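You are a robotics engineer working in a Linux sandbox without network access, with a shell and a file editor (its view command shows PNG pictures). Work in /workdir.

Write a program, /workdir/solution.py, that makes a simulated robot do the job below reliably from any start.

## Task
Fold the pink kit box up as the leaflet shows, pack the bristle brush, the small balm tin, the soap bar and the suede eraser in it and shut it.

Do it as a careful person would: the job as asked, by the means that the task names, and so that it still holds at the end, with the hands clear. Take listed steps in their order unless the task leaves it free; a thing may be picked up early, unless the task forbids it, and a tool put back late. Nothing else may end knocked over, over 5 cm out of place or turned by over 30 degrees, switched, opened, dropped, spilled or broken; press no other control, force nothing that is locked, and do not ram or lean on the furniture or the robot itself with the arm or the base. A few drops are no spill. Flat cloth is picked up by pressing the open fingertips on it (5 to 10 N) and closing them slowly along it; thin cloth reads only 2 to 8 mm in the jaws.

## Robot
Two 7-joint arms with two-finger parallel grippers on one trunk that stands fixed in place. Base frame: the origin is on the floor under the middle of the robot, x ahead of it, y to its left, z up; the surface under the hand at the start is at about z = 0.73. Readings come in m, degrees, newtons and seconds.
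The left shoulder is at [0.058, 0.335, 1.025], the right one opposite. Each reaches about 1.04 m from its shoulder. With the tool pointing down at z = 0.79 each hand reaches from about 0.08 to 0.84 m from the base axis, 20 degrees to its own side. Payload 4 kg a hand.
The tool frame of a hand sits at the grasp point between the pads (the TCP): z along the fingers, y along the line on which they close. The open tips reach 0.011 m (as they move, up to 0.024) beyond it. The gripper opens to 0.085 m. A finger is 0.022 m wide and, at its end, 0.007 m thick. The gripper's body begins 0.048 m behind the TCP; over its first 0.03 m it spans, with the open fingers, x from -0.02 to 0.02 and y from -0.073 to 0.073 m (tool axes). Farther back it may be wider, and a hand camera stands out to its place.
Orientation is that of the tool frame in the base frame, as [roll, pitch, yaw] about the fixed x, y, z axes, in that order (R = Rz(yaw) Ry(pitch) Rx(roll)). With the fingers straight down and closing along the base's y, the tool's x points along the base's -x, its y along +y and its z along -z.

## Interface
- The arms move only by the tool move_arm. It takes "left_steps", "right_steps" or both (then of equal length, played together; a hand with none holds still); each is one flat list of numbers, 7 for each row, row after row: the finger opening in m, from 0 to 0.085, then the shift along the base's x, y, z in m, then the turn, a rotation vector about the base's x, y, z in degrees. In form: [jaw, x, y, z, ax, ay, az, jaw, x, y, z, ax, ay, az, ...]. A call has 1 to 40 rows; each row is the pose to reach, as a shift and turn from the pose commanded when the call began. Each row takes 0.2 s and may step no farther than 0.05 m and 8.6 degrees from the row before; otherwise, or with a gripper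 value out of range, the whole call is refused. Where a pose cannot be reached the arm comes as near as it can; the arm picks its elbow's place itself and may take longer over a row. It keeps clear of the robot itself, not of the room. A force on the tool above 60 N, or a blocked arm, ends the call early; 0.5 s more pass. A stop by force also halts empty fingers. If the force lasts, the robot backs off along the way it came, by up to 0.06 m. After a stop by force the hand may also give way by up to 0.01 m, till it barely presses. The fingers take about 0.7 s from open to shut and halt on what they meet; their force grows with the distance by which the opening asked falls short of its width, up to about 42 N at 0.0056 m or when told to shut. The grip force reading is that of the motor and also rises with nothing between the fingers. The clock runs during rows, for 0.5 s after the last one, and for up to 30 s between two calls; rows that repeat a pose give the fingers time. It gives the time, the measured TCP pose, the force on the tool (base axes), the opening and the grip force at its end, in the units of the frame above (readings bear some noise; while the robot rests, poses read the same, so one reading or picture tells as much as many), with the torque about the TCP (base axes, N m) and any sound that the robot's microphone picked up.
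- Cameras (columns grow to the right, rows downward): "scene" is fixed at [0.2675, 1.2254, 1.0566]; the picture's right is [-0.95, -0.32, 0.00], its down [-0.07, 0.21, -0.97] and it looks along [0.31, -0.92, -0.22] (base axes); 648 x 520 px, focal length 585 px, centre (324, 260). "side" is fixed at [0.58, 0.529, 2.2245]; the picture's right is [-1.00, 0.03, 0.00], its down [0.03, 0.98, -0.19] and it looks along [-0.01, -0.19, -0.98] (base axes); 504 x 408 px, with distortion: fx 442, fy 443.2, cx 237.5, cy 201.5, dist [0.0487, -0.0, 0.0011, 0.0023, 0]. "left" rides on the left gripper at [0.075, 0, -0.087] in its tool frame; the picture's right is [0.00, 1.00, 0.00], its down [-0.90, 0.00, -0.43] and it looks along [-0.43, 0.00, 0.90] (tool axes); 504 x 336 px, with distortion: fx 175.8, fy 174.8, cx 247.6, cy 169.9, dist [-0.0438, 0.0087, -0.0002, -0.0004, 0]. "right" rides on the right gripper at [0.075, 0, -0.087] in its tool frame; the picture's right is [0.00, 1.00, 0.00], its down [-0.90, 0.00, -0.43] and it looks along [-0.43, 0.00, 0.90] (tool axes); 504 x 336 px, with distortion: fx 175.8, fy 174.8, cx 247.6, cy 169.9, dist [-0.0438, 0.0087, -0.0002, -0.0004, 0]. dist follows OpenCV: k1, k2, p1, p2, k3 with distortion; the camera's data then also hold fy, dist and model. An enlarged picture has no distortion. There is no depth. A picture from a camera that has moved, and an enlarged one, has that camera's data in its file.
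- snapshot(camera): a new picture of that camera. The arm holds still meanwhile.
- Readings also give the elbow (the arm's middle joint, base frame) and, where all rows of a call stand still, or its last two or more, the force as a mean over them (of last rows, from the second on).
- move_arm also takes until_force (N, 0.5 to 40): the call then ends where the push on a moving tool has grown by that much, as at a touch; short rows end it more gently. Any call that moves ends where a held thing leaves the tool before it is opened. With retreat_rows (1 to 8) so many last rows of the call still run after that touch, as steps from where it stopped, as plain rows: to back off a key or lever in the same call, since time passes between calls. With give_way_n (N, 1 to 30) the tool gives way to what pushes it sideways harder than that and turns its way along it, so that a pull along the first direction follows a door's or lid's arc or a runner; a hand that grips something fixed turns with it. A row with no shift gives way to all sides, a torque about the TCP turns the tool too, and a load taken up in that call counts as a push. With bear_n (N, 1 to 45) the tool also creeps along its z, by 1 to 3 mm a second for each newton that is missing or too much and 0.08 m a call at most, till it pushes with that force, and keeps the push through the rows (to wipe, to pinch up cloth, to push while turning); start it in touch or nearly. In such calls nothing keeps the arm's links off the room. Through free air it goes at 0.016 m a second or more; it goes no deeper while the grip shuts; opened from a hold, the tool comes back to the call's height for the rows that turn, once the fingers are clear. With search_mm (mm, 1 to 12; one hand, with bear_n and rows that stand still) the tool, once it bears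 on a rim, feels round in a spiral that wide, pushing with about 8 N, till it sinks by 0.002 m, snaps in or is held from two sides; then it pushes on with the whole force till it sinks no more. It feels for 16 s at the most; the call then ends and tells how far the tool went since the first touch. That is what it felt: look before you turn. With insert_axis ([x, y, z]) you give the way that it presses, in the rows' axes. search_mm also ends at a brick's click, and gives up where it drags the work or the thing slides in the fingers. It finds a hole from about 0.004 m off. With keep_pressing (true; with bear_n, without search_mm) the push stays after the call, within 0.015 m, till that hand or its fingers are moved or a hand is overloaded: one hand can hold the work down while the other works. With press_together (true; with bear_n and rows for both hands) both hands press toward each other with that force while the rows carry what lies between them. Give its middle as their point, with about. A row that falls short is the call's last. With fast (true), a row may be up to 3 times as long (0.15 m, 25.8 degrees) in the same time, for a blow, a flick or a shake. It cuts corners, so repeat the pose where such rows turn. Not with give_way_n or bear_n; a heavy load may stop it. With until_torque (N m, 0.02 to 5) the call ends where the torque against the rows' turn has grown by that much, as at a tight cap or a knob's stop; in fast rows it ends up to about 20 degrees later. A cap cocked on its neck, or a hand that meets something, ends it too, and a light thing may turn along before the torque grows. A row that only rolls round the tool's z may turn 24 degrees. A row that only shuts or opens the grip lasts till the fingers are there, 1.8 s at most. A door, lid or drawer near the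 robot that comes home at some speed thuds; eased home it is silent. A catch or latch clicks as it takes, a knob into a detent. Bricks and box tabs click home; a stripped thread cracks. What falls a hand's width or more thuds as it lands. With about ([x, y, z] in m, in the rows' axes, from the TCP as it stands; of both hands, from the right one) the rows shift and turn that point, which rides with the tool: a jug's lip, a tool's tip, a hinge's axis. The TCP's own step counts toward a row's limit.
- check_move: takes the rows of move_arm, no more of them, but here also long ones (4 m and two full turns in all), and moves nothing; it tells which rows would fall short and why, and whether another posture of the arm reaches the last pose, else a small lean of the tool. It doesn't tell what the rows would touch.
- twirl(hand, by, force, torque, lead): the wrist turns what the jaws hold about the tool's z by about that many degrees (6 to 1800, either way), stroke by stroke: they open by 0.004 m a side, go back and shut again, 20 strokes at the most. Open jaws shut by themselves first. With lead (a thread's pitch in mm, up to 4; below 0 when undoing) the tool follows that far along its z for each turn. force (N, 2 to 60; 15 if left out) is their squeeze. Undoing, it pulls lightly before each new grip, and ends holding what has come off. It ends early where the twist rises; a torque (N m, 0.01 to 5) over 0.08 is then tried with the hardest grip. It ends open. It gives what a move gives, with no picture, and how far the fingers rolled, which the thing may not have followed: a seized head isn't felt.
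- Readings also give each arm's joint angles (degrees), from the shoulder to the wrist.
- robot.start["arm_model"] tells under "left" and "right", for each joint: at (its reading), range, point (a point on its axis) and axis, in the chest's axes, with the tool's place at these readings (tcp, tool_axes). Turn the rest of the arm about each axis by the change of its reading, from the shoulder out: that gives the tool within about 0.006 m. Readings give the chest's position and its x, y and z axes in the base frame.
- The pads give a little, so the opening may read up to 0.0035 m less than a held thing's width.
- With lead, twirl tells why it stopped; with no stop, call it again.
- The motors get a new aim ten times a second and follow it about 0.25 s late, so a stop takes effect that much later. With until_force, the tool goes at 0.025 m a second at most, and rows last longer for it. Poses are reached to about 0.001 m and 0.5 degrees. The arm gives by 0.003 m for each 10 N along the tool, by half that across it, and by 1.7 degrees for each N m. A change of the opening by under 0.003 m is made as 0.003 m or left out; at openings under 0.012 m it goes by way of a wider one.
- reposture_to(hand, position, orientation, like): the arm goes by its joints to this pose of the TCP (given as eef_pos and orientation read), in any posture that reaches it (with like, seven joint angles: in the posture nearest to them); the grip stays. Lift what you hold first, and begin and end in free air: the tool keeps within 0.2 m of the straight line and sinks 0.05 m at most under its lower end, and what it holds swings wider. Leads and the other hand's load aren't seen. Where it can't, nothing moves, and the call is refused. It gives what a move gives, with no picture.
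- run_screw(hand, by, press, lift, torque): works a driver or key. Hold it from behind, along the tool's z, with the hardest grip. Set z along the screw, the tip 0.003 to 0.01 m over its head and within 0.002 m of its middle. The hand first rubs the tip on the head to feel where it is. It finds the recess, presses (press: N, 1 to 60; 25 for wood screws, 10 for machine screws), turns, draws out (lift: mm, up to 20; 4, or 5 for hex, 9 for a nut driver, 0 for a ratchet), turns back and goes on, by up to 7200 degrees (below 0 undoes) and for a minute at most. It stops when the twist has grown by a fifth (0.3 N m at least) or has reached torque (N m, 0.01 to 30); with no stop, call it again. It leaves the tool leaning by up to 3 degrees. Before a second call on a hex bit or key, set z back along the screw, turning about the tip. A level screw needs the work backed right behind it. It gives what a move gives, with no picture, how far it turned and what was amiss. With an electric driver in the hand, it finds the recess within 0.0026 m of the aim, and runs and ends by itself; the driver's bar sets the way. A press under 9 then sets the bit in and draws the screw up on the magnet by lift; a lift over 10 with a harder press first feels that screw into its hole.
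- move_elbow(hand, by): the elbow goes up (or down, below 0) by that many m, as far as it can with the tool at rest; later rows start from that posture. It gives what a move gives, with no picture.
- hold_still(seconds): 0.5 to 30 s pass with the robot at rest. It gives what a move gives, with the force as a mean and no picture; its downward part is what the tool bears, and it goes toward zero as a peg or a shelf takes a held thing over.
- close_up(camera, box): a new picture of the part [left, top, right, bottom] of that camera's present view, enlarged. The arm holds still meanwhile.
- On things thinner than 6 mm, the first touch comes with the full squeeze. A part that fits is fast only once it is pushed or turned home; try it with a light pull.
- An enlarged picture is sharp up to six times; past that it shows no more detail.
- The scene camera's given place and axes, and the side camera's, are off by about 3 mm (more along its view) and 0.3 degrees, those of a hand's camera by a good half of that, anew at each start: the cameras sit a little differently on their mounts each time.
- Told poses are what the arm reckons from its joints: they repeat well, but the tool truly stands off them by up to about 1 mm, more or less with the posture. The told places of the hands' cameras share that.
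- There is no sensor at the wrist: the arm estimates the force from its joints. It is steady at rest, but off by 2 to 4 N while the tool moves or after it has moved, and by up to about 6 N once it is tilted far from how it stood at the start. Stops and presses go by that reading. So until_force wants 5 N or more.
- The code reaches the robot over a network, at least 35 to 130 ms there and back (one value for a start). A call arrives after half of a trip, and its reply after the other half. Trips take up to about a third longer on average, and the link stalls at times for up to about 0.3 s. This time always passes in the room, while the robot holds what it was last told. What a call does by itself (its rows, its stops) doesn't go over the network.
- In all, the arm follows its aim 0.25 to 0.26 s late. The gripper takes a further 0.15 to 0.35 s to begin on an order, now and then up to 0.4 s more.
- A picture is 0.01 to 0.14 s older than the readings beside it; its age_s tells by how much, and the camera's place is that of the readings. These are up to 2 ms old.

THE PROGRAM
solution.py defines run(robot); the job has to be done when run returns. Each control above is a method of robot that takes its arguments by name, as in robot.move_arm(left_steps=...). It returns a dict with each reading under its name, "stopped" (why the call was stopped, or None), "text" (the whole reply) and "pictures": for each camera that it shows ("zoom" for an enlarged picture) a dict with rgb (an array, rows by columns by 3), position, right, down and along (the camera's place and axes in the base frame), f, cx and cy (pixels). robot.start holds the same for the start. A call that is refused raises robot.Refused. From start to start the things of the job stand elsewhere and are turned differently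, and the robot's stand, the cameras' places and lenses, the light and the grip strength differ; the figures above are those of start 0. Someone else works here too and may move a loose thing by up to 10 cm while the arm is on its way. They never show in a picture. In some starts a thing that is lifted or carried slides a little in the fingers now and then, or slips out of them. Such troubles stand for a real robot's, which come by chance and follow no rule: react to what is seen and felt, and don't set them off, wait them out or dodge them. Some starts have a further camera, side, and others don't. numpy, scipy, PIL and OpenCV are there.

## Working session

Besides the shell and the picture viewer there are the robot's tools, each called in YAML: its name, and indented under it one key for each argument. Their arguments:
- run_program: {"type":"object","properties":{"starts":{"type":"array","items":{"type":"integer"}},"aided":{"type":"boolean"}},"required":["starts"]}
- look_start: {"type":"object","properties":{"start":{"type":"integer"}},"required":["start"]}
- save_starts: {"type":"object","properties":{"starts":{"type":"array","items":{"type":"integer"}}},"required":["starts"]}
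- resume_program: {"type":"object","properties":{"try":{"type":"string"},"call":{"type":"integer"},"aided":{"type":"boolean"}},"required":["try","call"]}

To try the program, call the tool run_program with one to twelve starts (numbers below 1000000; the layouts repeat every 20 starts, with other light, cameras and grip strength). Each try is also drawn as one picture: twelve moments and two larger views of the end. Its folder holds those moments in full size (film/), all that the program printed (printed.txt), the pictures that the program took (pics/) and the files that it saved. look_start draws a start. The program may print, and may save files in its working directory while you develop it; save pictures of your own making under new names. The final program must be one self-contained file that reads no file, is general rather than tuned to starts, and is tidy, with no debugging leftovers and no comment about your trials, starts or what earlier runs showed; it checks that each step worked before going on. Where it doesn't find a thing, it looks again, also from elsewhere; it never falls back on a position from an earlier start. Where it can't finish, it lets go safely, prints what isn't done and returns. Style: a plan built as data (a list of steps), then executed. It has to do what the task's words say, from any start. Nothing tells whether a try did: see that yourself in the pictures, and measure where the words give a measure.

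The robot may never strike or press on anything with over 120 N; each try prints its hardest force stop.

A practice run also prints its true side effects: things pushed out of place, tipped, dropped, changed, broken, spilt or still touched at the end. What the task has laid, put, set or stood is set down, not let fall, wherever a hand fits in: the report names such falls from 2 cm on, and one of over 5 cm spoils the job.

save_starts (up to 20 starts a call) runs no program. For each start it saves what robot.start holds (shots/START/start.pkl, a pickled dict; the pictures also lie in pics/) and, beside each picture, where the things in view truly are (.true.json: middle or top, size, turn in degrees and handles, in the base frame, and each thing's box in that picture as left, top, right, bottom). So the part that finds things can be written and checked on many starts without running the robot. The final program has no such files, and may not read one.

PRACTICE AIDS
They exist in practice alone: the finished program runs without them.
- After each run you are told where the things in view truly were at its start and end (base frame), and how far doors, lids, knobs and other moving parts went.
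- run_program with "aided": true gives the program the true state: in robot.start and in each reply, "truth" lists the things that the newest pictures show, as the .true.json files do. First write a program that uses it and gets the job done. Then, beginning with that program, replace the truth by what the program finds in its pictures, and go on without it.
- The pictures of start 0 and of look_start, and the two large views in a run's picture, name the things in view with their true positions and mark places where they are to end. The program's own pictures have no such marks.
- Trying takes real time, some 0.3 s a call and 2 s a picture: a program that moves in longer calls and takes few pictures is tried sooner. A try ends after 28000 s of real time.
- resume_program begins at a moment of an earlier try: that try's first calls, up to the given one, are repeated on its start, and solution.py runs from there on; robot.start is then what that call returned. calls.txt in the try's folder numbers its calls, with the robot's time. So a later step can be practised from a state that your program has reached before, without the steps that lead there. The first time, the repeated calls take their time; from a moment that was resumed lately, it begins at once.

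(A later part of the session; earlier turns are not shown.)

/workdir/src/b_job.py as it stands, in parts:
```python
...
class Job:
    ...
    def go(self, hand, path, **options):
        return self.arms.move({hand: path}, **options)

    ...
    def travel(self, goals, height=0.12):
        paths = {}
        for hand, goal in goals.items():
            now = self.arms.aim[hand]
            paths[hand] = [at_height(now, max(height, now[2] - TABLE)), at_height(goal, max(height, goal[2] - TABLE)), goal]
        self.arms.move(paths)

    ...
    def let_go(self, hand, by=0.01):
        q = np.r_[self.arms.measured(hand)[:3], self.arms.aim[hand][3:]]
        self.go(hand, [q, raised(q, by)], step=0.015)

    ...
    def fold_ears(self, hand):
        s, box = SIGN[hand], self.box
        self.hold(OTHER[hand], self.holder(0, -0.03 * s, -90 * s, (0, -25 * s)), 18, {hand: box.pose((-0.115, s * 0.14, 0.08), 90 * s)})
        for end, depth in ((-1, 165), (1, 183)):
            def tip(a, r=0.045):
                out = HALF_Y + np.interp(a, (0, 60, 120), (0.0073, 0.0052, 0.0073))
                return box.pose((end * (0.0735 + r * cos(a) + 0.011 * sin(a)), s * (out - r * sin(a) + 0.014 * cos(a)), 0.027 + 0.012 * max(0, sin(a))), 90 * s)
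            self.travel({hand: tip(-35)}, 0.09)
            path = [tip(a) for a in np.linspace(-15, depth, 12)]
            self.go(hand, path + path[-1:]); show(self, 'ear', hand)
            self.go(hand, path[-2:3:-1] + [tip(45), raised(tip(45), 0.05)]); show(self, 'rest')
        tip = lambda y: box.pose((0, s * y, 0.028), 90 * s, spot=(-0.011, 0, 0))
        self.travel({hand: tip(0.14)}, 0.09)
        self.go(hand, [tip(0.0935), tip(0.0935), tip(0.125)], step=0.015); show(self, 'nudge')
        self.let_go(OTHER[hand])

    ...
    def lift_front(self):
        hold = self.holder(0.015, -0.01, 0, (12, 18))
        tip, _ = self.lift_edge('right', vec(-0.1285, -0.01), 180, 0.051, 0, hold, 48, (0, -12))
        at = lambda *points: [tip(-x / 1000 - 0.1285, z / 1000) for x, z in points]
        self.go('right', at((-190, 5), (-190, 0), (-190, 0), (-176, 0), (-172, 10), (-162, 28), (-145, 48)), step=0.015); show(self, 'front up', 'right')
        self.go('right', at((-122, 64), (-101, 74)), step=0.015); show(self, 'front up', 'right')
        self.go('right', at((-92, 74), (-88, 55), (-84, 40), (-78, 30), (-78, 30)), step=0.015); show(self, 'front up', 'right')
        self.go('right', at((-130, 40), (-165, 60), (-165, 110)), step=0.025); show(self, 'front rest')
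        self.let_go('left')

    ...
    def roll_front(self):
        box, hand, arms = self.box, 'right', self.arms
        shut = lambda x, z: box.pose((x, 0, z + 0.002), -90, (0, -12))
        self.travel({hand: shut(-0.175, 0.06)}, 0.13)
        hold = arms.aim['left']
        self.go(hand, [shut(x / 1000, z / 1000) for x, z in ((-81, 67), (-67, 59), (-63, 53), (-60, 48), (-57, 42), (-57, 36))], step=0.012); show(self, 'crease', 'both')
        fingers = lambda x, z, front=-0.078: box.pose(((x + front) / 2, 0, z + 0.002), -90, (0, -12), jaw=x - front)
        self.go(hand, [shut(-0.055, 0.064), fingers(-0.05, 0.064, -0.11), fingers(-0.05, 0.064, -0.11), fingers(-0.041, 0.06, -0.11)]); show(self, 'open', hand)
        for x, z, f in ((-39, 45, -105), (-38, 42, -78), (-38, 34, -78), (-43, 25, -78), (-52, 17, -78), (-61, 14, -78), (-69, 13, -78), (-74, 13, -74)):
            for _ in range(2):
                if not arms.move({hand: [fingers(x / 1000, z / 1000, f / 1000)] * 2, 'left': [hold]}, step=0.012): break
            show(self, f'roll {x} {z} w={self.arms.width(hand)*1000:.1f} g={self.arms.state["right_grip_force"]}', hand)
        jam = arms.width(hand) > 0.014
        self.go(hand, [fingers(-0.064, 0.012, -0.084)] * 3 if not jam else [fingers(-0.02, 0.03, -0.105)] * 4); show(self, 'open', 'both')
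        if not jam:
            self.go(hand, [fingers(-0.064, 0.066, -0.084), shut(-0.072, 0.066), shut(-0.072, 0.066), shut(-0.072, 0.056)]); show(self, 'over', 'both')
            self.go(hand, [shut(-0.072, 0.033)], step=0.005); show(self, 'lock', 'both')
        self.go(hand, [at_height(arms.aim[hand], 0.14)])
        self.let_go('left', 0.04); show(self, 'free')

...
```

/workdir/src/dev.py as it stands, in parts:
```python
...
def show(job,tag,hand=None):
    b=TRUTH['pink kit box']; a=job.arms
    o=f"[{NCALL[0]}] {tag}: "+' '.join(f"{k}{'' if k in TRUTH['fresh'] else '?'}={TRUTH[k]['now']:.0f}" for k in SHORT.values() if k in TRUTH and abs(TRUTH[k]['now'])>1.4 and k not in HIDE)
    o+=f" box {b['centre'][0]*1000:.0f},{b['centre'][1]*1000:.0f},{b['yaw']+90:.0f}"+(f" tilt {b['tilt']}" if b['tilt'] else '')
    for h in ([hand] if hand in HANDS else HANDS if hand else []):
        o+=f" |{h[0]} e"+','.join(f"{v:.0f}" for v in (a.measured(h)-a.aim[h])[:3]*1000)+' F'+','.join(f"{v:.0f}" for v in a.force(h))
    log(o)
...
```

```bash
cd /workdir && cat src/dev.py e1.py mk.sh lg.sh mont.py; ls runs | tail -20
```

```text
# ---------------------------------------------------------------- development helpers
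import time, pickle
np.set_printoptions(precision=1, suppress=True, linewidth=200)
SHORT={'left side':'sL','right side':'sR','left front ear':'feL','right front ear':'feR','left back ear':'beL','right back ear':'beR','front wall':'fw','wall top':'top','inner wall':'in','back wall':'bw','lid':'lid','left lid wing':'wL','right lid wing':'wR','lid flap':'flap'}
TRUTH={}
LOG=open('log.txt','w')
def log(*a): print(*a,file=LOG,flush=True)
HIDE=set()
_call=Arms.call
NCALL=[0]
def note(r):
    if r.get('truth'): TRUTH['fresh']=set()
    for t in r.get('truth') or []:
        n=t['name'].replace('pink kit box ',''); n=SHORT.get(n,n); TRUTH[n]=t; TRUTH['fresh'].add(n)
def call(self,name,**a):
    r=_call(self,name,**a); note(r)
    if name not in('check_move',): NCALL[0]+=1
    if r.get('stopped') and 'as much as was asked' not in r['stopped']: log('   STOP',NCALL[0],r['stopped'][:200])
    for l in r['text'].split('\n'):
        if any(w in l for w in ('sound','heard','short','click','thud')): log('   NOTE',NCALL[0],l.replace('approached as far as the arm can','')[:160])
    return r
Arms.call=call
def show(job,tag,hand=None):
    b=TRUTH['pink kit box']; a=job.arms
    o=f"[{NCALL[0]}] {tag}: "+' '.join(f"{k}{'' if k in TRUTH['fresh'] else '?'}={TRUTH[k]['now']:.0f}" for k in SHORT.values() if k in TRUTH and abs(TRUTH[k]['now'])>1.4 and k not in HIDE)
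    o+=f" box {b['centre'][0]*1000:.0f},{b['centre'][1]*1000:.0f},{b['yaw']+90:.0f}"+(f" tilt {b['tilt']}" if b['tilt'] else '')
    for h in ([hand] if hand in HANDS else HANDS if hand else []):
        o+=f" |{h[0]} e"+','.join(f"{v:.0f}" for v in (a.measured(h)-a.aim[h])[:3]*1000)+' F'+','.join(f"{v:.0f}" for v in a.force(h))
    log(o)
_cams={}
def zoom(job,cam,p,half=0.12):
    a=job.arms
    if cam not in _cams or cam in HANDS: _cams[cam]=(cam not in HANDS and a.robot.start['pictures'].get(cam)) or a.call('snapshot',camera=cam)['pictures'][cam]
    c=_cams[cam]; d=job.box.point(*p)-c['position']; z=d@c['along']
    u=c['cx']+c['f']*(d@c['right'])/z; v=c['cy']+c['f']*(d@c['down'])/z; k=c['f']*half/z
    H,W=c['rgb'].shape[:2]
    return a.call('close_up',camera=cam,box=[int(max(0,u-k)),int(max(0,v-k*.8)),int(min(W,u+k)),int(min(H,v+k*.8))])
def true_place():
    b=TRUTH['pink kit box']; F=TRUTH['fresh']; P=[(0,0)]; Q=[b['centre'][:2]]
    flat=lambda *ks: all(k in TRUTH and abs(TRUTH[k]['now'])<2.5 for k in ks)
    for k,p,ok in (('sL',(0,.0915),1),('sR',(0,-.0915),1),('fw',(-.0765,0),1),('bw',(.0765,0),1),('lid',(.126,0),flat('bw')),('flap',(.27,0),flat('bw','lid'))):
        if ok and k in F: P.append(p); Q.append(TRUTH[k]['pivot'][:2])
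    for k in ('lid','flap'):
        if k in F and 'bw' in F and 'lid' in F and not flat('bw'):
            w,l=TRUTH['bw']['now'],TRUTH['lid']['now']
            P.append((.0765+.0495*cos(w)+(.144*cos(w+l) if k=='flap' else 0),0)); Q.append(TRUTH[k]['pivot'][:2])
    P,Q=np.array(P),np.array(Q); p,q=P-P.mean(0),Q-Q.mean(0)
    S=(p*p).sum(); y0=b['yaw']+90
    yaw=np.degrees(np.arctan2((p[:,0]*q[:,1]-p[:,1]*q[:,0]).sum(),(p*q).sum())) if S>0.004 else y0
    w=S/(np.degrees(.0003)**2); yaw=(yaw*w+y0/.09)/(w+1/.09)
    return np.r_[Q.mean(0)-turn((0,0,1),yaw)[:2,:2]@P.mean(0),yaw]
def true_box(job):
    job.box.place=true_place()
    for k in SHORT.values():
        if k in TRUTH: job.box.angle[k]=TRUTH[k]['now']
NREC=[0]
def record(job,tag,cams=HANDS):
    pics={}; fresh=set()
    for c in cams:
        pics[c]=job.arms.call('snapshot',camera=c)['pictures'][c]; fresh|=TRUTH['fresh']
    TRUTH['fresh']=fresh; true_box(job); NREC[0]+=1
    pickle.dump(dict(pics=pics,truth=dict(TRUTH),place=job.box.place,aim=dict(job.arms.aim)),open(f'rec_{NREC[0]:02d}_{tag}.pkl','wb'))
    show(job,'== LOOK '+tag+f' t={job.arms.state["time"]}')

_move=Arms.move
AIMS={}
def move(self,*a,**k):
    r=_move(self,*a,**k); AIMS[round(self.state['time'],1)]={h:self.aim[h].tolist() for h in HANDS}
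    pickle.dump(AIMS,open('aims.pkl','wb')); return r
Arms.move=move
def resumed(robot,heads=None,aims=None):
    note(robot.start); robot.start.setdefault('arm_model',{'left':{'axis':[[0,0,-1]]*7},'right':{'axis':[[0,0,1]]*7}}); robot.start.setdefault('pictures',{})
    job=Job(robot); true_box(job)
    if aims:
        for h in HANDS: job.arms.aim[h]=np.array(aims[h])
    log({h:job.arms.aim[h].round(3).tolist() for h in HANDS})
    return job
def run(robot):
    note(robot.start)
    job=Job(robot); true_box(job); job.unwind()
    pickle.dump(robot.start,open('rec_00_start.pkl','wb'))
    job.look('flat')
    A=lambda k: TRUTH[k]['now']
    for h in ('right','left'):
        job.raise_side(h); job.let_go(OTHER[h]); job.look('side_'+h)
        job.fold_ears(h); job.look('ears_'+h)
    if min(map(A,'sL sR feL feR beL beR'.split()))<60: return
    HIDE.update('beL beR'.split())
    job.lift_front(); job.look('front'); HIDE.clear()
    if A('fw')<30: return
    job.stand_sides()
    if A('sR')<85: return
    HIDE.update('beL beR'.split())
    job.roll_front(); HIDE.clear(); job.look('locked')
    if TRUTH['in']['now']<85 or TRUTH['top']['now']<80: return
    HIDE.update('feL feR fw top in sL sR'.split())
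    job.pull(); job.look('pulled')
    for h in ('right','left'):
        job.fold_wing(h); job.tuck_ear(h); job.let_go(OTHER[h]); job.look('wing_'+h)
    job.fold_flap(); job.let_go('right'); job.look('flap')
    job.raise_back(); job.look('back')
    HIDE.update('beL beR'.split())
    if TRUTH['bw']['now']<28: return
    job.travel({'left':job.box.pose((0.05,0.25,0.25),90),'right':pose(vec(TRUTH['soap bar']['centre'][0]+0.0,TRUTH['soap bar']['centre'][1]+0.05,TABLE+0.16),-90)},0.235); record(job,'goods',('right',))
    for n,w,p,h in (('bristle brush',.028,(.03,.038),-90),('small balm tin',.05,(-.022,.038),0),('soap bar',.04,(.026,-.04),-90),('suede eraser',.028,(-.027,-.04),-90)):
        job.pack(n,w,p,h)
    job.look('packed')
    job.lower_lid(); job.look('lowered')
    job.shut_lid(); job.look('shut')
cat src/a_rig.py src/b_job.py src/dev.py e1.py > solution.py; python3 -m py_compile solution.py
#!/bin/bash
# usage: lg.sh run start [grep pattern]
d=$(ls -d runs/*$1_start$2 | tail -1); echo "== $d"; grep -E "${3:-.}" $d/log.txt | cut -c1-${4:-150}
import sys,cv2,numpy as np
def mont(files,out,cols=3,w=None,scale=1):
    ims=[cv2.imread(f) for f in files]
    ims=[cv2.resize(i,None,fx=scale,fy=scale,interpolation=cv2.INTER_CUBIC if scale>1 else cv2.INTER_AREA) for i in ims]
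    H=max(i.shape[0] for i in ims);W=max(i.shape[1] for i in ims)
    rows=(len(ims)+cols-1)//cols
    M=np.zeros((rows*H,cols*W,3),np.uint8)
    for k,i in enumerate(ims):
        cv2.putText(i,files[k].split('/')[-1],(3,15),0,0.5,(0,255,255),1)
        M[k//cols*H:k//cols*H+i.shape[0],k%cols*W:k%cols*W+i.shape[1]]=i
    cv2.imwrite(out,M)
if __name__=='__main__':
    mont(sys.argv[4:],sys.argv[1],int(sys.argv[2]),scale=float(sys.argv[3]))
032_start19
033_start19
034_start19
035_start19
036_start0
036_start14
036_start6
036_start7
036_start9
037_start14
037_start9
038_start14
038_start6
038_start9
039_start14
039_start6
039_start9
040_start14
040_start6
040_start9
```

```bash
cd /workdir && for s in 9 14 6; do ./lg.sh 040 $s "edge|up|flip|front|STOP|NOTE" | tail -12; done; grep -n "def lift_front" -A16 runs/036_start14/solution.py; for s in 14 6; do ./lg.sh 036 $s | sed -n '/ears_left/,$p' | head -40; done
```

```text
[14] flip: sR=14 box 563,265,-1 |r e-1,0,0 F1,1,0
[45] edge lag=21.1 shift=[-1.7  0.4]: sR=70 feR=81 beR=88 box 566,265,-1 |l e0,21,1 F1,27,3 |r e11,-0,31 F-2,-11,36
[46] up: sL=40 sR=70 feR=81 beR=88 box 566,264,-1 |l e0,16,6 F-2,20,10
[47] flip: sL=16 sR=70 feR=81 beR=88 box 566,264,-1 |l e0,0,-0 F0,-1,-0
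[81] edge lag=23.8 shift=[-3.   0.3]: sL=70 sR=70 feL=81 feR=81 box 567,265,-1 |l e16,-1,27 F10,2,39 |r e-24,2,1 F-27,-5,9
[82] up: sL=70 sR=70 feL=81 feR=81 top=7 in=53 box 567,265,-1 |r e-9,2,10 F-13,-4,14
[83] flip: sL=70 sR=70 feL=81 feR=81 in=24 box 567,265,-1 |r e-0,-0,1 F0,-0,0
[84] front up: sL=70 sR=70 feL=81 feR=81 fw=17 top=10 in=45 box 567,265,-1 |r e-1,-0,0 F-3,-0,0
[85] front up: sL=70 sR=70 feL=81 feR=81 fw=50 top=11 in=48 box 567,265,-1 |r e-2,-0,2 F-3,-1,3
[86] front up: sL=73 sR=73 feL=111 feR=111 fw=65 top=13 in=93 box 567,265,-1 |r e9,-0,27 F-1,-8,28
[87] front rest: sL=70 sR=70 feL=81 feR=81 fw=21 in=55 box 567,265,-1
[91] == LOOK front t=145.7: sL=70 sR=70 feL=81 feR=81 fw?=21 in=55 box 567,265,-1
[13] flip: sR=12 box 458,115,5 |r e-0,-0,1 F-2,1,0
[42] edge lag=16.2 shift=[-1.2  0.3]: sR=70 feR=82 beR=89 box 458,115,5 |l e-2,16,1 F-4,28,5 |r e7,0,23 F-2,-9,38
[43] up: sL=36 sR=70 feR=82 beR=89 box 459,115,5 |l e-1,13,3 F-3,25,9
[44] flip: sL=13 sR=70 feR=82 beR=89 box 459,115,5 |l e-0,-0,-0 F2,-1,-1
[74] edge lag=18.8 shift=[-1.5  0.9]: sL=70 sR=70 feL=81 feR=82 box 459,115,5 |l e13,-3,23 F10,-0,39 |r e-19,-2,1 F-28,-4,10
[75] up: sL=70 sR=70 feL=81 feR=82 top=10 in=37 box 462,116,5 |r e-12,-1,4 F-18,-4,14
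[76] flip: sL=70 sR=70 feL=81 feR=82 in=14 box 462,116,5 |r e-0,-0,0 F-1,0,0
[77] front up: sL=70 sR=70 feL=81 feR=82 fw=14 top=14 in=38 box 462,116,5 |r e-3,-1,0 F-6,-0,0
[78] front up: sL=70 sR=70 feL=81 feR=82 fw=43 top=15 in=52 box 462,116,5 |r e-2,-1,1 F-4,-2,2
[79] front up: sL=71 sR=71 feL=88 feR=88 fw=25 top=12 in=138 box 462,116,5 |r e-1,0,0 F-1,1,3
[80] front rest: sL=70 sR=70 feL=81 feR=82 fw=13 top=3 in=70 box 462,116,5
[84] == LOOK front t=136.2: sL=70 sR=70 feL=81 feR=82 fw?=13 top?=3 in=70 box 461,116,5
[13] flip: sR=13 box 486,55,0 |r e0,-0,0 F-1,0,-0
[42] edge lag=18.6 shift=[-1.5  0.3]: sR=70 feR=81 beR=92 box 485,55,0 |l e-1,19,1 F-2,29,6 |r e8,-2,23 F-2,-8,38
[43] up: sL=38 sR=70 feR=81 beR=92 box 486,54,0 |l e-0,15,4 F-4,24,13
[44] flip: sL=14 sR=70 feR=81 beR=92 box 486,54,0 |l e-1,-1,1 F-0,-0,-0
[75] edge lag=20.6 shift=[-1.7  1. ]: sL=71 sR=70 feL=81 feR=81 box 485,54,0 |l e14,-3,26 F9,1,38 |r e-21,-0,1 F-27,-0,9
[76] up: sL=70 sR=70 feL=81 feR=81 top=11 in=37 box 488,54,0 |r e-13,-1,4 F-16,-3,13
[77] flip: sL=70 sR=70 feL=81 feR=81 in=15 box 488,54,0 |r e-0,-0,0 F-1,-0,-1
[78] front up: sL=70 sR=70 feL=81 feR=81 fw=14 top=14 in=39 box 488,54,0 |r e-3,-1,-0 F-6,0,0
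[79] front up: sL=70 sR=70 feL=81 feR=81 fw=45 top=14 in=48 box 488,54,0 |r e-2,-0,2 F-4,2,3
[80] front up: sL=71 sR=70 feL=87 feR=87 fw=24 top=8 in=140 box 488,54,0 |r e0,0,1 F-2,1,-0
[81] front rest: sL=71 sR=70 feL=81 feR=81 fw=10 in=72 box 488,54,0
[85] == LOOK front t=139.8: sL=70 sR=70 feL=81 feR=81 fw?=10 in=72 box 487,54,0
237:    def lift_front(self):
238-        def inner(wall, roll, reach):
239-            way = lambda a: vec(-cos(a), sin(a))
240-            a = wall + roll
241-            return vec(-HALF_X, 0.0015) + 0.0485 * way(wall) + 0.007 * way(wall + 0.6 * roll) + reach * way(a) + 0.0015 * way(a - 90)
242-        hold = self.holder(0.03, 0, 0, (20, 10))
243-        self.lift_edge('right', vec(-0.1285, 0), 180, 0.051, 0, hold, 48)
244-        tip = lambda x, z: self.box.pose((x, 0, z), 0, spot=(0.011, 0, 0))
245-        path = [tip(*(inner(w, r, 0.0475) + (push, -0.014))) for w, r, push in ((3, 22, .002), (9, 32, .004), (18, 45, .004), (30, 55, .004))]
246-        path += [tip(*(inner(w, 62, 0.035) + (0.003, 0))) for w in (45, 58, 70, 80)]
247-        self.go('right', [tip(-0.188, 0.005), tip(-0.188, 0.001), tip(-0.188, 0.001), tip(-0.175, 0.001)] + path, step=0.015); show(self, 'front up', 'right')
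248-        self.go('right', [raised(path[-2], 0.005), raised(path[-3], 0.01), tip(-0.16, 0.1)], step=0.02); show(self, 'front rest')
249-        self.let_go('left')
250-
251-    def stand_sides(self):
252-        box = self.box
253-        around = lambda y, z, jaw: box.pose((-0.015, y, z), 180, jaw=jaw)grep: runs/036_start14/log.txt: No such file or directory
grep: runs/036_start6/log.txt: No such file or directory
```

View /workdir/start0/pics/000_side.png

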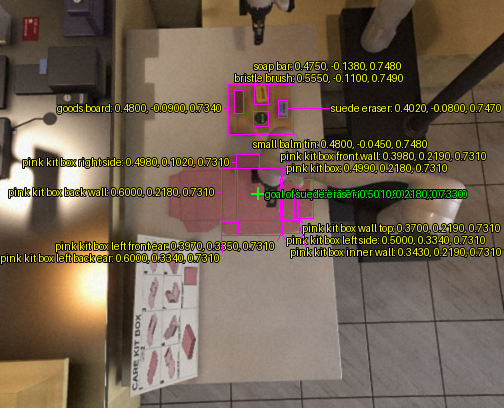

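```bash
cd /workdir && for s in 14 6 0 7; do echo == $s; grep -E "front|edge|roll|around|crease|open|ears:" runs/036_start$s/printed.txt | cut -c1-170 | tail -24; done | head -100
```

```text
== 14
[10] edge lag=19.7 shift=[-1.5  0.1]:  box 458,115,5 | l err[ 2.4  3.8 18.7] F[-2.5  8.7 42.2] | r err[  1.3 -19.7   1.2] F[ -0.9 -27.7   9.3]
[34] edge lag=15.2 shift=[-1.2  0.2]: sR=69 feR=81 beR=71 box 458,115,5 | l err[-2.2 15.1  1.2] F[-5.1 26.5  5. ] | r err[ 7.2  0.2 23.6] F[-1.2 -9.3 38.6]
[58] edge lag=18.7 shift=[-0.9  0.1]: sL=69 sR=69 box 459,115,5 | l err[11.4 -2.6 22.2] F[ 8.8  0.7 37.3] | r err[-18.6  -1.7   1. ] F[-25.8  -3.7   7.7]
[61] front up: sL=68 sR=68 fw=86 top=13 in=41 box 461,116,5 | r err[0.  0.7 2.2] F[-2.  -0.2  3.5]
[62] front rest: sL=68 sR=68 fw=40 top=2 in=20 box 460,116,5
[66] == LOOK front t=117.3: sL=68 sR=68 fw=40 top=2 in=20 box 459,116,5
[68] around: sL=68 sR=90 feL?=80 feR=86 beL=80 beR=71 fw=39 top=2 in=20 box 458,117,5 | r err[-0.4  0.7  0.4] F[0.8 1.1 3.5]
[69] ears: sL=86 sR=90 feL?=80 feR=86 beL=80 beR=71 fw=38 top=2 in=20 box 458,116,5 | l err[-0.4 -0.3  0.5] F[0.2 0.9 1.6]
[73] ears: sL=92 sR=90 feL?=80 feR=86 beL=76 beR=60 fw=38 top=2 in=20 box 457,116,5 | l err[0. 0. 0.] F[ 0.6 -2.4  1.9]
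[76] crease: sL=69 sR=68 fw=37 top=2 in=20 box 562,132,7 | l err[ 0.3  1.2 -0.8] F[ 2.  -1.  -0.3] | r err[ 0.6 -0.2 -0.6] F[-0.8  1.5  0.4]
[77] open: sL=69 sR=68 fw=41 top=2 in=20 box 571,132,7 | r err[ 0.  -0.3 -0.1] F[-1.  -0.2  0.1]
[78] roll -32 48 w=72.5 g=0.1: sL=69 sR=68 fw=41 top=2 in=20 box 581,132,7 | r err[ 0.3 -0.8 -0.4] F[-0.5  1.8 -0.5]
[79] roll -30 38 w=59.9 g=0.1: sL=69 sR=68 fw=40 top=2 in=20 box 589,134,7 | r err[ 0.6  0.1 -0.1] F[-2.5  0.7  0.5]
[80] roll -33 28 w=45.1 g=0.1: sL=69 sR=68 fw=33 top=2 in=19 box 599,134,7 | r err[ 0.3 -0.2 -0.4] F[-1.4  1.1 -0.2]
[81] roll -41 18 w=37.4 g=0.1: sL=69 sR=68 fw=28 in=18 box 602,134,7 | r err[ 0.2 -0.5  0.2] F[0.7 0.6 0.8]
[82] roll -50 13 w=28.1 g=0.1: sL=69 sR=68 fw=30 in=18 box 602,134,7 | r err[ 0.2 -0.5 -0.3] F[-0.6  1.2 -0.3]
[83] roll -60 13 w=18.1 g=0.1: sL=69 sR=68 fw=30 in=18 box 602,134,7 | r err[ 0.1 -0.   0. ] F[0.  0.9 0.4]
[84] roll -69 13 w=8.5 g=0.1: sL=69 sR=68 fw=30 in=18 box 602,134,7 | r err[ 0.2 -0.3 -0.1] F[-0.3  0.  -0.5]
[85] roll -74 13 w=0.0 g=23.1: sL=69 sR=68 fw=30 in=18 box 602,134,7 | r err[ 0.7 -0.2  0.3] F[-0.3  0.  -0.5]
[86] open: sL=69 sR=68 fw=30 in=18 box 602,134,7 | l err[ 0.3  1.2 -0.9] F[ 2.1 -1.7 -0.4] | r err[ 0.4 -0.4 -0.2] F[ 0.1  0.4 -0.2]
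== 6
[11] edge lag=19.7 shift=[-0.6  0.2]:  box 486,55,0 | l err[ 7.   2.5 20.4] F[ 0.2  8.6 39.5] | r err[ -0.  -19.7   1.1] F[ -4.6 -26.5   8.9]
[35] edge lag=17.9 shift=[-1.4  0.2]: sR=68 feR=81 beR=85 box 486,57,0 | l err[-0.2 17.9  1.3] F[-1.2 28.7  6.2] | r err[ 6.6 -1.6 21.9] F[-1.3 -8.6 36.7]
[60] edge lag=19.6 shift=[-2.4  0.2]: sL=69 sR=68 box 486,55,0 | l err[13.9 -4.7 28.2] F[ 7.3  1.5 41.2] | r err[-19.6   0.9   1.3] F[-26.8   1.6   9.3]
[63] front up: sL=68 sR=67 fw=78 top=13 in=54 box 488,55,0 | r err[ 0.7 -0.1  2. ] F[-1.2 -0.8  3.4]
[64] front rest: sL=68 sR=67 fw=36 in=26 box 487,55,0
[68] == LOOK front t=122.8: sL=68 sR=67 fw?=35 in=26 box 486,56,0
[70] around: sL=68 sR=83 feL?=81 feR=81 beL=84 beR=84 fw=35 in=26 box 486,59,0 | r err[-0.3  0.3  0.6] F[ 0.2  1.  -0.8]
[71] ears: sL=83 sR=84 feL?=81 feR=81 beL=83 beR=83 fw=35 in=26 box 486,59,0 | l err[ 0.4 -0.1  2.4] F[0.7 0.8 3.5]
[75] ears: sL=92 sR=92 feL?=81 feR=88 beL=79 beR=79 fw=32 in=26 box 486,58,0 | l err[ 4.1 -3.  14.8] F[ 0.5  0.2 20.3]
[78] crease: sL=92 sR=92 fw=90 top=68 in=54 box 486,58,0 | l err[ 4.2 -3.  14.3] F[ 1.1  0.6 19.6] | r err[4.2 1.5 9.2] F[ 0.4  3.5 12.1]
[79] open: sL?=92 sR=92 fw=85 top=49 in=38 box 486,58,0 | r err[-0.5 -0.2 -0. ] F[-1.5 -0.1  0.4]
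[80] roll -32 48 w=72.0 g=0.5: sL?=92 sR=92 fw=90 top=57 in=42 box 486,58,0 | r err[-0.1  0.2  0.7] F[-1.7  0.6  2.3]
[81] roll -30 38 w=60.5 g=1.4: sL=92 sR=92 fw=74 top=32 in=27 box 486,58,0 | r err[-0.6  0.1  0.1] F[-3.4  0.5  0.8]
[82] roll -33 28 w=45.9 g=0.9: sL=92 sR=92 fw=88 top=32 in=27 box 486,58,0 | r err[-0.7  0.   0.2] F[-2.8  0.6  1.3]
[83] roll -41 18 w=44.8 g=20.4: sL=92 sR=92 fw=88 top=20 in=38 box 486,58,0 | r err[-0.4  0.2  9.1] F[-5.3 -2.8 18. ]
[84] roll -50 13 w=46.5 g=16.6: sL=92 sR=92 fw=88 top=22 in=38 box 486,58,0 | r err[ 2.4  0.9 11.1] F[-2.2 -2.6 19.3]
[85] roll -60 13 w=47.3 g=15.7: sL=92 sR=92 fw=78 top=30 in=42 box 486,58,0 | r err[-0.3  0.8  7.9] F[-4.1 -1.2 14.6]
[86] roll -69 13 w=46.8 g=15.9: sL?=92 sR=92 fw=71 top=34 in=45 box 486,58,0 | r err[-1.4  0.9  6.1] F[-5.  -2.  13.2]
[87] roll -74 13 w=46.8 g=15.7: sL?=92 sR=92 fw=71 top=34 in=45 box 486,58,0 | r err[-1.   0.9  6.3] F[-5.  -1.7 13.3]
[88] open: sL?=92 sR=92 fw=70 top=34 in=45 box 487,58,0 | l err[ 4.2 -3.2 13.8] F[ 1.1  0.2 18.9] | r err[-2.   0.8  7.8] F[-6.8 -3.  14.5]
== 0
[11] edge lag=19.2 shift=[-1.7  0.2]:  box 500,218,0 | l err[ 5.8  7.  19.8] F[-1.9 12.5 40.3] | r err[  0.4 -19.2   0.7] F[ -4.7 -27.5  10.7]
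[36] edge lag=18.4 shift=[ 0.5 -0. ]: sR=70 feR=80 beR=81 box 502,219,0 | l err[-0.3 18.4  1.4] F[-2.7 28.5  3. ] | r err[ 9.3  2.  28.8] F[ 1.7 -7.4 38.2]
[62] edge lag=24.8 shift=[-1.3  0.4]: sL=69 sR=70 box 504,219,-4 | l err[14.9 -1.5 25.9] F[10.9  1.5 39.2] | r err[-24.7   2.4   1.2] F[-26.6  -5.2   9. ]
[65] front up: sL=69 sR=69 fw=70 top=10 in=48 box 504,219,-4 | r err[0. 0. 0.] F[-0.3  0.1  4.3]
[66] front rest: sL=69 sR=69 fw=70 top=10 in=48 box 504,219,-4
[70] == LOOK front t=122.4: sL=69 sR=69 fw=32 in=26 box 621,211,-3
[72] around: sL=69 sR=90 feL?=82 feR=85 beL=59 beR=81 fw=32 in=26 box 621,211,-3 | r err[-0.1  0.4 -0.8] F[ 0.3 -1.8  3.8]
[73] ears: sL=69 sR=90 feL?=82 feR=85 beL=59 beR=80 fw=32 in=26 box 621,211,-3 | l err[ 1.   0.9 -0. ] F[0.4 3.3 0.2]
[77] ears: sL=69 sR=92 feL?=82 feR=88 beL=59 beR=78 fw=32 in=26 box 620,210,-2 | l err[ 4.8 -2.1 13.6] F[-0.7  2.8 17.7]
[80] crease: sL=76 sR=92 fw=91 top=46 in=35 box 625,212,-4 | l err[ 4.1 -1.5 13.1] F[ 0.6  3.7 14.8] | r err[-3.8  4.9 20.9] F[-11.7  -4.5  26.3]
[81] open: sL?=76 sR=92 fw=90 top=34 in=38 box 625,212,-4 | r err[-0.3  0.6 -0.8] F[0.3 0.2 2.2]
[82] roll -32 48 w=74.4 g=2.1: sL?=76 sR=92 fw=88 top=34 in=44 box 625,212,-4 | r err[1.7 2.2 3.9] F[4.8 0.2 9.5]
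[83] roll -30 38 w=63.5 g=1.9: sL=75 sR=92 fw=86 top=36 in=46 box 625,212,-4 | r err[1.3 1.3 3.1] F[4.8 1.  5.7]
[84] roll -33 28 w=45.9 g=5.8: sL=76 sR=92 fw=90 top=33 in=45 box 625,212,-4 | r err[-2.2  2.6  5.9] F[-0.7  2.1 11.6]
[85] roll -41 18 w=45.9 g=15.7: sL=76 sR=92 fw=88 top=32 in=48 box 625,212,-4 | r err[-0.2  3.5  8.8] F[-0.4  2.2 12.3]
[86] roll -50 13 w=45.9 g=15.1: sL=76 sR=92 fw=86 top=32 in=50 box 625,212,-4 | r err[ 2.4  3.4 13. ] F[ 1.6 -0.5 14.7]
[87] roll -60 13 w=45.0 g=19.7: sL=76 sR=92 fw=81 top=28 in=61 box 625,212,-4 | r err[ 2.   3.9 11.7] F[ 1.9  1.  14.3]
[88] roll -69 13 w=44.3 g=17.1: sL=77 sR=92 fw=77 top=25 in=67 box 625,212,-4 | r err[ 3.1  3.9 11.1] F[ 3.9  2.  12.4]
[89] roll -74 13 w=44.0 g=15.4: sL=78 sR=92 fw=74 top=26 in=71 box 625,212,-4 | r err[ 0.7  3.9 10.4] F[ 1.1  0.8 13.4]
[90] open: sL=78 sR=92 fw=73 top=26 in=72 box 625,212,-4 | l err[ 4.1 -1.5 12.9] F[ 0.1  3.8 15.1] | r err[-0.2  3.8 11.3] F[ 0.6  0.6 15. ]
== 7
[11] edge lag=19.5 shift=[-1.4  0.3]:  box 568,167,-1 | l err[ 7.3  5.7 22.8] F[-3.7 10.9 42.2] | r err[  0.5 -19.5   0.8] F[ -5.3 -27.    9.8]
[36] edge lag=20.1 shift=[0.2 0.4]: sR=70 feR=80 beR=64 box 561,166,-6 | l err[ 1.7 20.   1.3] F[ 3.6 25.9  1.9] | r err[10.2 -1.3 29.3] F[ -1.6 -10.4  39.1]
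[63] edge lag=23.5 shift=[-3.5  0.3]: sL=70 sR=70 box 563,167,-7 | l err[15.8 -2.1 28.8] F[ 9.2  0.6 40.3] | r err[-23.    5.1   0.8] F[-27.7  -3.2   9.6]
[66] front up: sL=70 sR=70 fw=14 top=11 in=51 box 563,167,-7 | r err[0. 0. 0.] F[-1.5 -1.6  1.6]
[67] front rest: sL=70 sR=70 fw=14 top=11 in=51 box 563,167,-7
[71] == LOOK front t=126.4: sL=69 sR=70 in?=25 box 592,164,-6
[73] around: sL=69 sR=90 feL?=80 feR=80 beL=71 beR=64 in=25 box 592,165,-6 | r err[2.4 0.8 0.6] F[ 2.1 -0.3  2. ]
[74] ears: sL=85 sR=90 feL?=80 feR=80 beL=71 beR=64 in?=25 box 592,165,-6 | l err[-0.3 -0.3  0.2] F[ 0.6 -1.   3.4]
[78] ears: sL=70 sR=90 feL?=80 feR=80 beL=67 beR=64 in?=25 box 592,165,-6 | l err[-0.1 -0.4  0. ] F[-0.7  0.8  1.3]
[81] crease: sL?=69 sR=70 in=25 box 592,169,-7 | l err[-0.  -0.2  0.1] F[-0.5  1.1  1.3] | r err[ 2.2 -0.6 -0.9] F[ 1.5 -0.4  0.6]
[82] open: sL?=69 sR=70 in=25 box 592,169,-7 | r err[ 1.6 -0.2 -0.1] F[0.1 0.2 1. ]
[83] roll -32 48 w=72.4 g=0.1: sL?=69 sR=70 in=25 box 592,169,-7 | r err[ 2.1 -0.4 -0.3] F[-0.8 -0.8  0. ]
[84] roll -30 38 w=60.4 g=0.0: sL?=69 sR=70 in=25 box 592,169,-7 | r err[ 2.2 -0.7 -0.8] F[-0.7  0.6 -0.5]
[85] roll -33 28 w=45.6 g=0.1: sL?=69 sR=70 in=25 box 592,169,-7 | r err[ 2.4 -0.3 -0.1] F[-0.7 -0.8  0.1]
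[86] roll -41 18 w=37.6 g=0.0: sL?=69 sR=70 in=25 box 592,169,-7 | r err[ 2.4  0.  -0.1] F[-0.3  0.1 -0.8]
[87] roll -50 13 w=27.5 g=0.1: sL?=69 sR=70 in=25 box 592,169,-7 | r err[ 1.9 -0.5 -0.4] F[ 0.4  0.1 -0.9]
[88] roll -60 13 w=17.7 g=0.1: sL?=69 sR=70 in=25 box 592,169,-7 | r err[ 2.  -0.8 -0.1] F[ 0.5  0.3 -0.1]
[89] roll -69 13 w=9.2 g=0.1: sL?=69 sR=70 in=25 box 592,169,-7 | r err[ 2.3 -0.4 -0.1] F[ 0.8 -0.6 -0.4]
[90] roll -74 13 w=0.0 g=21.3: sL?=69 sR=70 in=25 box 592,169,-7 | r err[ 2.8 -0.6  0.1] F[ 0.9 -0.6 -0.4]
[91] open: sL?=69 sR=70 in=25 box 592,169,-7 | l err[-0.  -0.2  0.1] F[0.5 1.6 0.4] | r err[ 2.  -0.1 -0.2] F[ 0.3 -0.1  0.9]
```

```bash
cd /workdir && python3 - <<'E'
s=open('src/b_job.py').read()
s=s.replace("for end, depth in ((-1, 165), (1, 183)):","for end, depth in ((-1, 183), (1, 183)):")
a=s.index("        self.go('right', at((-122, 64), (-101, 74))"); b=s.index("        self.let_go('left')\n\n    def stand_sides")
s=s[:a]+"""        self.go('right', at((-122, 65), (-101, 76), (-84, 80), (-67, 80)), step=0.015); show(self, 'front up', 'right')
        self.go('right', at((-100, 84), (-160, 100)), step=0.025); show(self, 'front rest')
"""+s[b:]
s=s.replace("self.travel({hand: shut(-0.175, 0.06)}, 0.13)","self.travel({hand: shut(-0.185, 0.035)}, 0.13)")
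s=s.replace("""        self.go(hand, [shut(x / 1000, z / 1000) for x, z in ((-81, 67), (-67, 59),""","""        self.go(hand, [shut(x / 1000, z / 1000) for x, z in ((-150, 42), (-122, 58), (-101, 65), (-81, 67))], step=0.015); show(self, 'wall up', 'both')
        self.go(hand, [shut(x / 1000, z / 1000) for x, z in ((-67, 59),""")
open('src/b_job.py','w').write(s)
e=open('e1.py').read()
e=e.replace("if A('fw')<30: return","if A('fw')<15: return")
open('e1.py','w').write(e)
E
./mk.sh; sed -i 's/^cat src/cat src/' mk.sh; ls -la mk.sh; bash mk.sh
```

```text
-rw-r--r-- 1 agent agent 96 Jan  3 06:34 mk.shbash: ./mk.sh: Permission denied
```

run_program:
  starts: [9,14,6]
  aided: true

```text
start 9: the program ran to its end; ended at 192 s after 125 calls; force stops 0; side effects: ck box roll is still touched; ck box inner is still touched; picture: runs/041_start9/film.png
truly, at the start (base frame, m): pink kit box middle [0.561, 0.262, 0.731], turned -92.0 degrees; bristle brush middle [0.605, -0.06, 0.749], turned -90.0 degrees; pink kit box inside top [0.563, 0.262, 0.733], turned -92.0 degrees; small balm tin middle [0.53, 0.005, 0.748], turned -90.0 degrees; soap bar middle [0.525, -0.088, 0.748], turned -86.0 degrees; suede eraser middle [0.452, -0.03, 0.747], turned -95.0 degrees; pink kit box left side middle [0.565, 0.378, 0.731], turned to 0.0 degrees (shut 90.0, open 0.0); pink kit box left front ear middle [0.463, 0.382, 0.731], turned to -0.0 degrees (shut 90.0, open 0.0); pink kit box front wall middle [0.46, 0.266, 0.731], turned to -0.0 degrees (shut 90.0, open 0.0); pink kit box wall top middle [0.432, 0.267, 0.731], turned to -0.0 degrees (shut 90.0, open 0.0); pink kit box inner wall middle [0.405, 0.268, 0.731], turned to 0.0 degrees (shut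 90.0, open 0.0); pink kit box left back ear middle [0.666, 0.375, 0.731], turned to 0.0 degrees (shut 90.0, open 0.0); pink kit box back wall middle [0.663, 0.259, 0.731], turned to -0.0 degrees (shut 90.0, open 0.0); pink kit box right side middle [0.557, 0.146, 0.731], turned to 0.0 degrees (shut 90.0, open 0.0); pink kit box right front ear middle [0.455, 0.15, 0.731], turned to -0.0 degrees (shut 90.0, open 0.0); goods board middle [0.53, -0.04, 0.734], turned -90.0 degrees
truly, at the end (base frame, m): pink kit box middle [0.555, 0.254, 0.747], turned -98.0 degrees; bristle brush middle [0.605, -0.06, 0.749], turned -90.0 degrees; pink kit box inside top [0.557, 0.253, 0.748], turned -98.0 degrees; small balm tin middle [0.53, 0.005, 0.748], turned -90.0 degrees; soap bar middle [0.525, -0.088, 0.748], turned -86.0 degrees; suede eraser middle [0.452, -0.03, 0.747], turned -95.0 degrees; pink kit box inner wall middle [0.45, 0.268, 0.828], turned to 29.8 degrees (shut 90.0, open 0.0); pink kit box wall top middle [0.452, 0.268, 0.801], turned to 3.6 degrees (shut 90.0, open 0.0); pink kit box front wall middle [0.467, 0.266, 0.778], turned to 48.7 degrees (shut 90.0, open 0.0); pink kit box left back ear middle [0.645, 0.325, 0.772], turned to 88.6 degrees (shut 90.0, open 0.0); pink kit box right front ear middle [0.479, 0.192, 0.789], turned to 91.6 degrees (shut 90.0, open 0.0); pink kit box back wall middle [0.655, 0.239, 0.734], turned to 4.7 degrees (shut 90.0, open 0.0); pink kit box right back ear middle [0.622, 0.17, 0.768], turned to 88.5 degrees (shut 90.0, open 0.0); pink kit box left front ear middle [0.5, 0.344, 0.794], turned to 88.7 degrees (shut 90.0, open 0.0); pink kit box left side middle [0.573, 0.358, 0.766], turned to 54.3 degrees (shut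 90.0, open 0.0); pink kit box lid middle [0.75, 0.226, 0.732], turned to 2.9 degrees (shut 90.0, open 0.0)
truly, parts that move: pink kit box left side turns from 90 (shut) to 0 (open) degrees: 0 at the start, 0 to 136.7 on the way, 54.3 at the end; pink kit box left front ear turns from 90 (shut) to 0 (open) degrees: -0 at the start, -3.9 to 171.9 on the way, 88.7 at the end; pink kit box front wall turns from 90 (shut) to 0 (open) degrees: -0 at the start, -0.1 to 81.3 on the way, 48.7 at the end; pink kit box wall top turns from 90 (shut) to 0 (open) degrees: -0 at the start, -1.6 to 9.7 on the way, 3.6 at the end; pink kit box inner wall turns from 90 (shut) to 0 (open) degrees: 0 at the start, 0 to 53.4 on the way, 29.8 at the end; pink kit box left back ear turns from 90 (shut) to 0 (open) degrees: 0 at the start, -3.8 to 172 on the way, 88.6 at the end; pink kit box back wall turns from 90 (shut) to 0 (open) degrees: -0 at the start, -0 to 7.1 on the way, 4.7 at the end; pink kit box right side turns from 90 (shut) to 0 (open) degrees: 0 at the start, 0 to 136.7 on the way, 92 at the end

start 14: the program ran to its end; ended at 195 s after 115 calls; force stops 0; side effects: ck box front is still touched; ck box inner is still touched; picture: runs/041_start14/film.png
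truly, at the start (base frame, m): pink kit box middle [0.458, 0.115, 0.731], turned -85.0 degrees; bristle brush middle [0.505, -0.21, 0.749], turned -90.0 degrees; pink kit box inside top [0.459, 0.116, 0.733], turned -85.0 degrees; small balm tin middle [0.43, -0.145, 0.748], turned -90.0 degrees; soap bar middle [0.425, -0.238, 0.748], turned -86.0 degrees; suede eraser middle [0.352, -0.18, 0.747], turned -95.0 degrees; pink kit box right side middle [0.467, 0.0, 0.731], turned to 0.0 degrees (shut 90.0, open 0.0); pink kit box right front ear middle [0.365, -0.009, 0.731], turned to -0.0 degrees (shut 90.0, open 0.0); pink kit box front wall middle [0.357, 0.107, 0.731], turned to -0.0 degrees (shut 90.0, open 0.0); pink kit box right back ear middle [0.568, 0.008, 0.731], turned to 0.0 degrees (shut 90.0, open 0.0); pink kit box back wall middle [0.559, 0.124, 0.731], turned to -0.0 degrees (shut 90.0, open 0.0); pink kit box wall top middle [0.329, 0.105, 0.731], turned to -0.0 degrees (shut 90.0, open 0.0); pink kit box inner wall middle [0.302, 0.102, 0.731], turned to 0.0 degrees (shut 90.0, open 0.0); pink kit box left side middle [0.448, 0.231, 0.731], turned to 0.0 degrees (shut 90.0, open 0.0); pink kit box left front ear middle [0.346, 0.223, 0.731], turned to -0.0 degrees (shut 90.0, open 0.0); pink kit box left back ear middle [0.548, 0.239, 0.731], turned to 0.0 degrees (shut 90.0, open 0.0)
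truly, at the end (base frame, m): pink kit box middle [0.573, 0.038, 0.87], turned -85.0 degrees; bristle brush middle [0.505, -0.21, 0.749], turned -90.0 degrees; pink kit box inside top [0.576, 0.038, 0.871], turned -85.0 degrees; small balm tin middle [0.43, -0.145, 0.748], turned -90.0 degrees; soap bar middle [0.425, -0.238, 0.748], turned -86.0 degrees; suede eraser middle [0.352, -0.18, 0.747], turned -95.0 degrees; pink kit box wall top middle [0.522, 0.03, 0.945], turned to 25.5 degrees (shut 90.0, open 0.0); pink kit box inner wall middle [0.526, 0.031, 0.923], turned to 130.1 degrees (shut 90.0, open 0.0); pink kit box front wall middle [0.511, 0.03, 0.92], turned to 90.3 degrees (shut 90.0, open 0.0); pink kit box right front ear middle [0.52, -0.032, 0.916], turned to 89.8 degrees (shut 90.0, open 0.0); pink kit box left front ear middle [0.508, 0.093, 0.922], turned to 89.8 degrees (shut 90.0, open 0.0); pink kit box left side middle [0.573, 0.13, 0.898], turned to 88.4 degrees (shut 90.0, open 0.0); pink kit box right side middle [0.591, -0.054, 0.889], turned to 88.4 degrees (shut 90.0, open 0.0); pink kit box right back ear middle [0.665, -0.019, 0.863], turned to 71.8 degrees (shut 90.0, open 0.0); pink kit box left back ear middle [0.65, 0.111, 0.87], turned to 77.0 degrees (shut 90.0, open 0.0); pink kit box back wall middle [0.669, 0.049, 0.838], turned to 6.1 degrees (shut 90.0, open 0.0)
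truly, parts that move: pink kit box right side turns from 90 (shut) to 0 (open) degrees: 0 at the start, 0 to 137.3 on the way, 88.4 at the end; pink kit box right front ear turns from 90 (shut) to 0 (open) degrees: -0 at the start, -4.8 to 171.8 on the way, 89.8 at the end; pink kit box front wall turns from 90 (shut) to 0 (open) degrees: -0 at the start, -0.1 to 90.6 on the way, 90.3 at the end; pink kit box right back ear turns from 90 (shut) to 0 (open) degrees: 0 at the start, -4.8 to 171.9 on the way, 71.8 at the end; pink kit box back wall turns from 90 (shut) to 0 (open) degrees: -0 at the start, -0 to 26 on the way, 6.1 at the end; pink kit box wall top turns from 90 (shut) to 0 (open) degrees: -0 at the start, -0.1 to 78.3 on the way, 25.5 at the end; pink kit box inner wall turns from 90 (shut) to 0 (open) degrees: 0 at the start, 0 to 130.1 on the way, 130.1 at the end; pink kit box left side turns from 90 (shut) to 0 (open) degrees: 0 at the start, 0 to 136.4 on the way, 88.4 at the end

start 6: the program ran to its end; ended at 197 s after 114 calls; force stops 0; side effects: none; picture: runs/041_start6/film.png
truly, at the start (base frame, m): pink kit box middle [0.485, 0.055, 0.731], turned -90.0 degrees; bristle brush middle [0.555, -0.26, 0.749], turned -90.0 degrees; pink kit box inside top [0.487, 0.055, 0.733], turned -90.0 degrees; small balm tin middle [0.48, -0.195, 0.748], turned -90.0 degrees; soap bar middle [0.475, -0.288, 0.748], turned -86.0 degrees; suede eraser middle [0.402, -0.23, 0.747], turned -95.0 degrees; pink kit box back wall middle [0.587, 0.055, 0.731], turned to -0.0 degrees (shut 90.0, open 0.0); pink kit box left side middle [0.485, 0.171, 0.731], turned to 0.0 degrees (shut 90.0, open 0.0); pink kit box left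 back ear middle [0.586, 0.171, 0.731], turned to 0.0 degrees (shut 90.0, open 0.0); pink kit box front wall middle [0.384, 0.055, 0.731], turned to -0.0 degrees (shut 90.0, open 0.0); pink kit box lid middle [0.683, 0.055, 0.731], turned to 0.0 degrees (shut 90.0, open 0.0); pink kit box left lid wing middle [0.686, 0.161, 0.731], turned to 0.0 degrees (shut 90.0, open 0.0); pink kit box left front ear middle [0.383, 0.171, 0.731], turned to -0.0 degrees (shut 90.0, open 0.0); pink kit box right side middle [0.485, -0.061, 0.731], turned to 0.0 degrees (shut 90.0, open 0.0); pink kit box right back ear middle [0.586, -0.061, 0.731], turned to 0.0 degrees (shut 90.0, open 0.0); pink kit box wall top middle [0.356, 0.055, 0.731], turned to -0.0 degrees (shut 90.0, open 0.0)
truly, at the end (base frame, m): pink kit box middle [0.485, 0.055, 0.732], turned -89.0 degrees; bristle brush middle [0.555, -0.26, 0.749], turned -90.0 degrees; pink kit box inside top [0.487, 0.055, 0.733], turned -89.0 degrees; small balm tin middle [0.48, -0.195, 0.748], turned -90.0 degrees; soap bar middle [0.475, -0.288, 0.748], turned -86.0 degrees; suede eraser middle [0.402, -0.23, 0.747], turned -95.0 degrees; pink kit box left back ear middle [0.561, 0.13, 0.764], turned to 83.7 degrees (shut 90.0, open 0.0); pink kit box right back ear middle [0.561, -0.018, 0.764], turned to 87.1 degrees (shut 90.0, open 0.0); pink kit box right side middle [0.487, -0.045, 0.755], turned to 70.3 degrees (shut 90.0, open 0.0); pink kit box left side middle [0.484, 0.155, 0.755], turned to 70.0 degrees (shut 90.0, open 0.0); pink kit box right front ear middle [0.412, -0.018, 0.764], turned to 88.5 degrees (shut 90.0, open 0.0); pink kit box left front ear middle [0.411, 0.126, 0.765], turned to 88.7 degrees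 (shut 90.0, open 0.0); pink kit box inner wall middle [0.4, 0.054, 0.786], turned to 64.9 degrees (shut 90.0, open 0.0); pink kit box back wall middle [0.587, 0.056, 0.732], turned to 0.1 degrees (shut 90.0, open 0.0); pink kit box wall top middle [0.378, 0.053, 0.773], turned to 39.3 degrees (shut 90.0, open 0.0); pink kit box front wall middle [0.393, 0.054, 0.751], turned to 50.6 degrees (shut 90.0, open 0.0)
truly, parts that move: pink kit box back wall turns from 90 (shut) to 0 (open) degrees: -0 at the start, -0 to 0.7 on the way, 0.1 at the end; pink kit box left side turns from 90 (shut) to 0 (open) degrees: 0 at the start, 0 to 136.2 on the way, 70 at the end; pink kit box left back ear turns from 90 (shut) to 0 (open) degrees: 0 at the start, -3 to 172 on the way, 83.7 at the end; pink kit box front wall turns from 90 (shut) to 0 (open) degrees: -0 at the start, -0.1 to 90.5 on the way, 50.6 at the end; pink kit box lid turns from 90 (shut) to 0 (open) degrees: 0 at the start, -0.1 to 0 on the way, -0.1 at the end; pink kit box left lid wing turns from 90 (shut) to 0 (open) degrees: 0 at the start, 0 to 0 on the way, 0 at the end; pink kit box left front ear turns from 90 (shut) to 0 (open) degrees: -0 at the start, -3 to 171.8 on the way, 88.7 at the end; pink kit box right side turns from 90 (shut) to 0 (open) degrees: 0 at the start, 0 to 137.1 on the way, 70.3 at the end
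```

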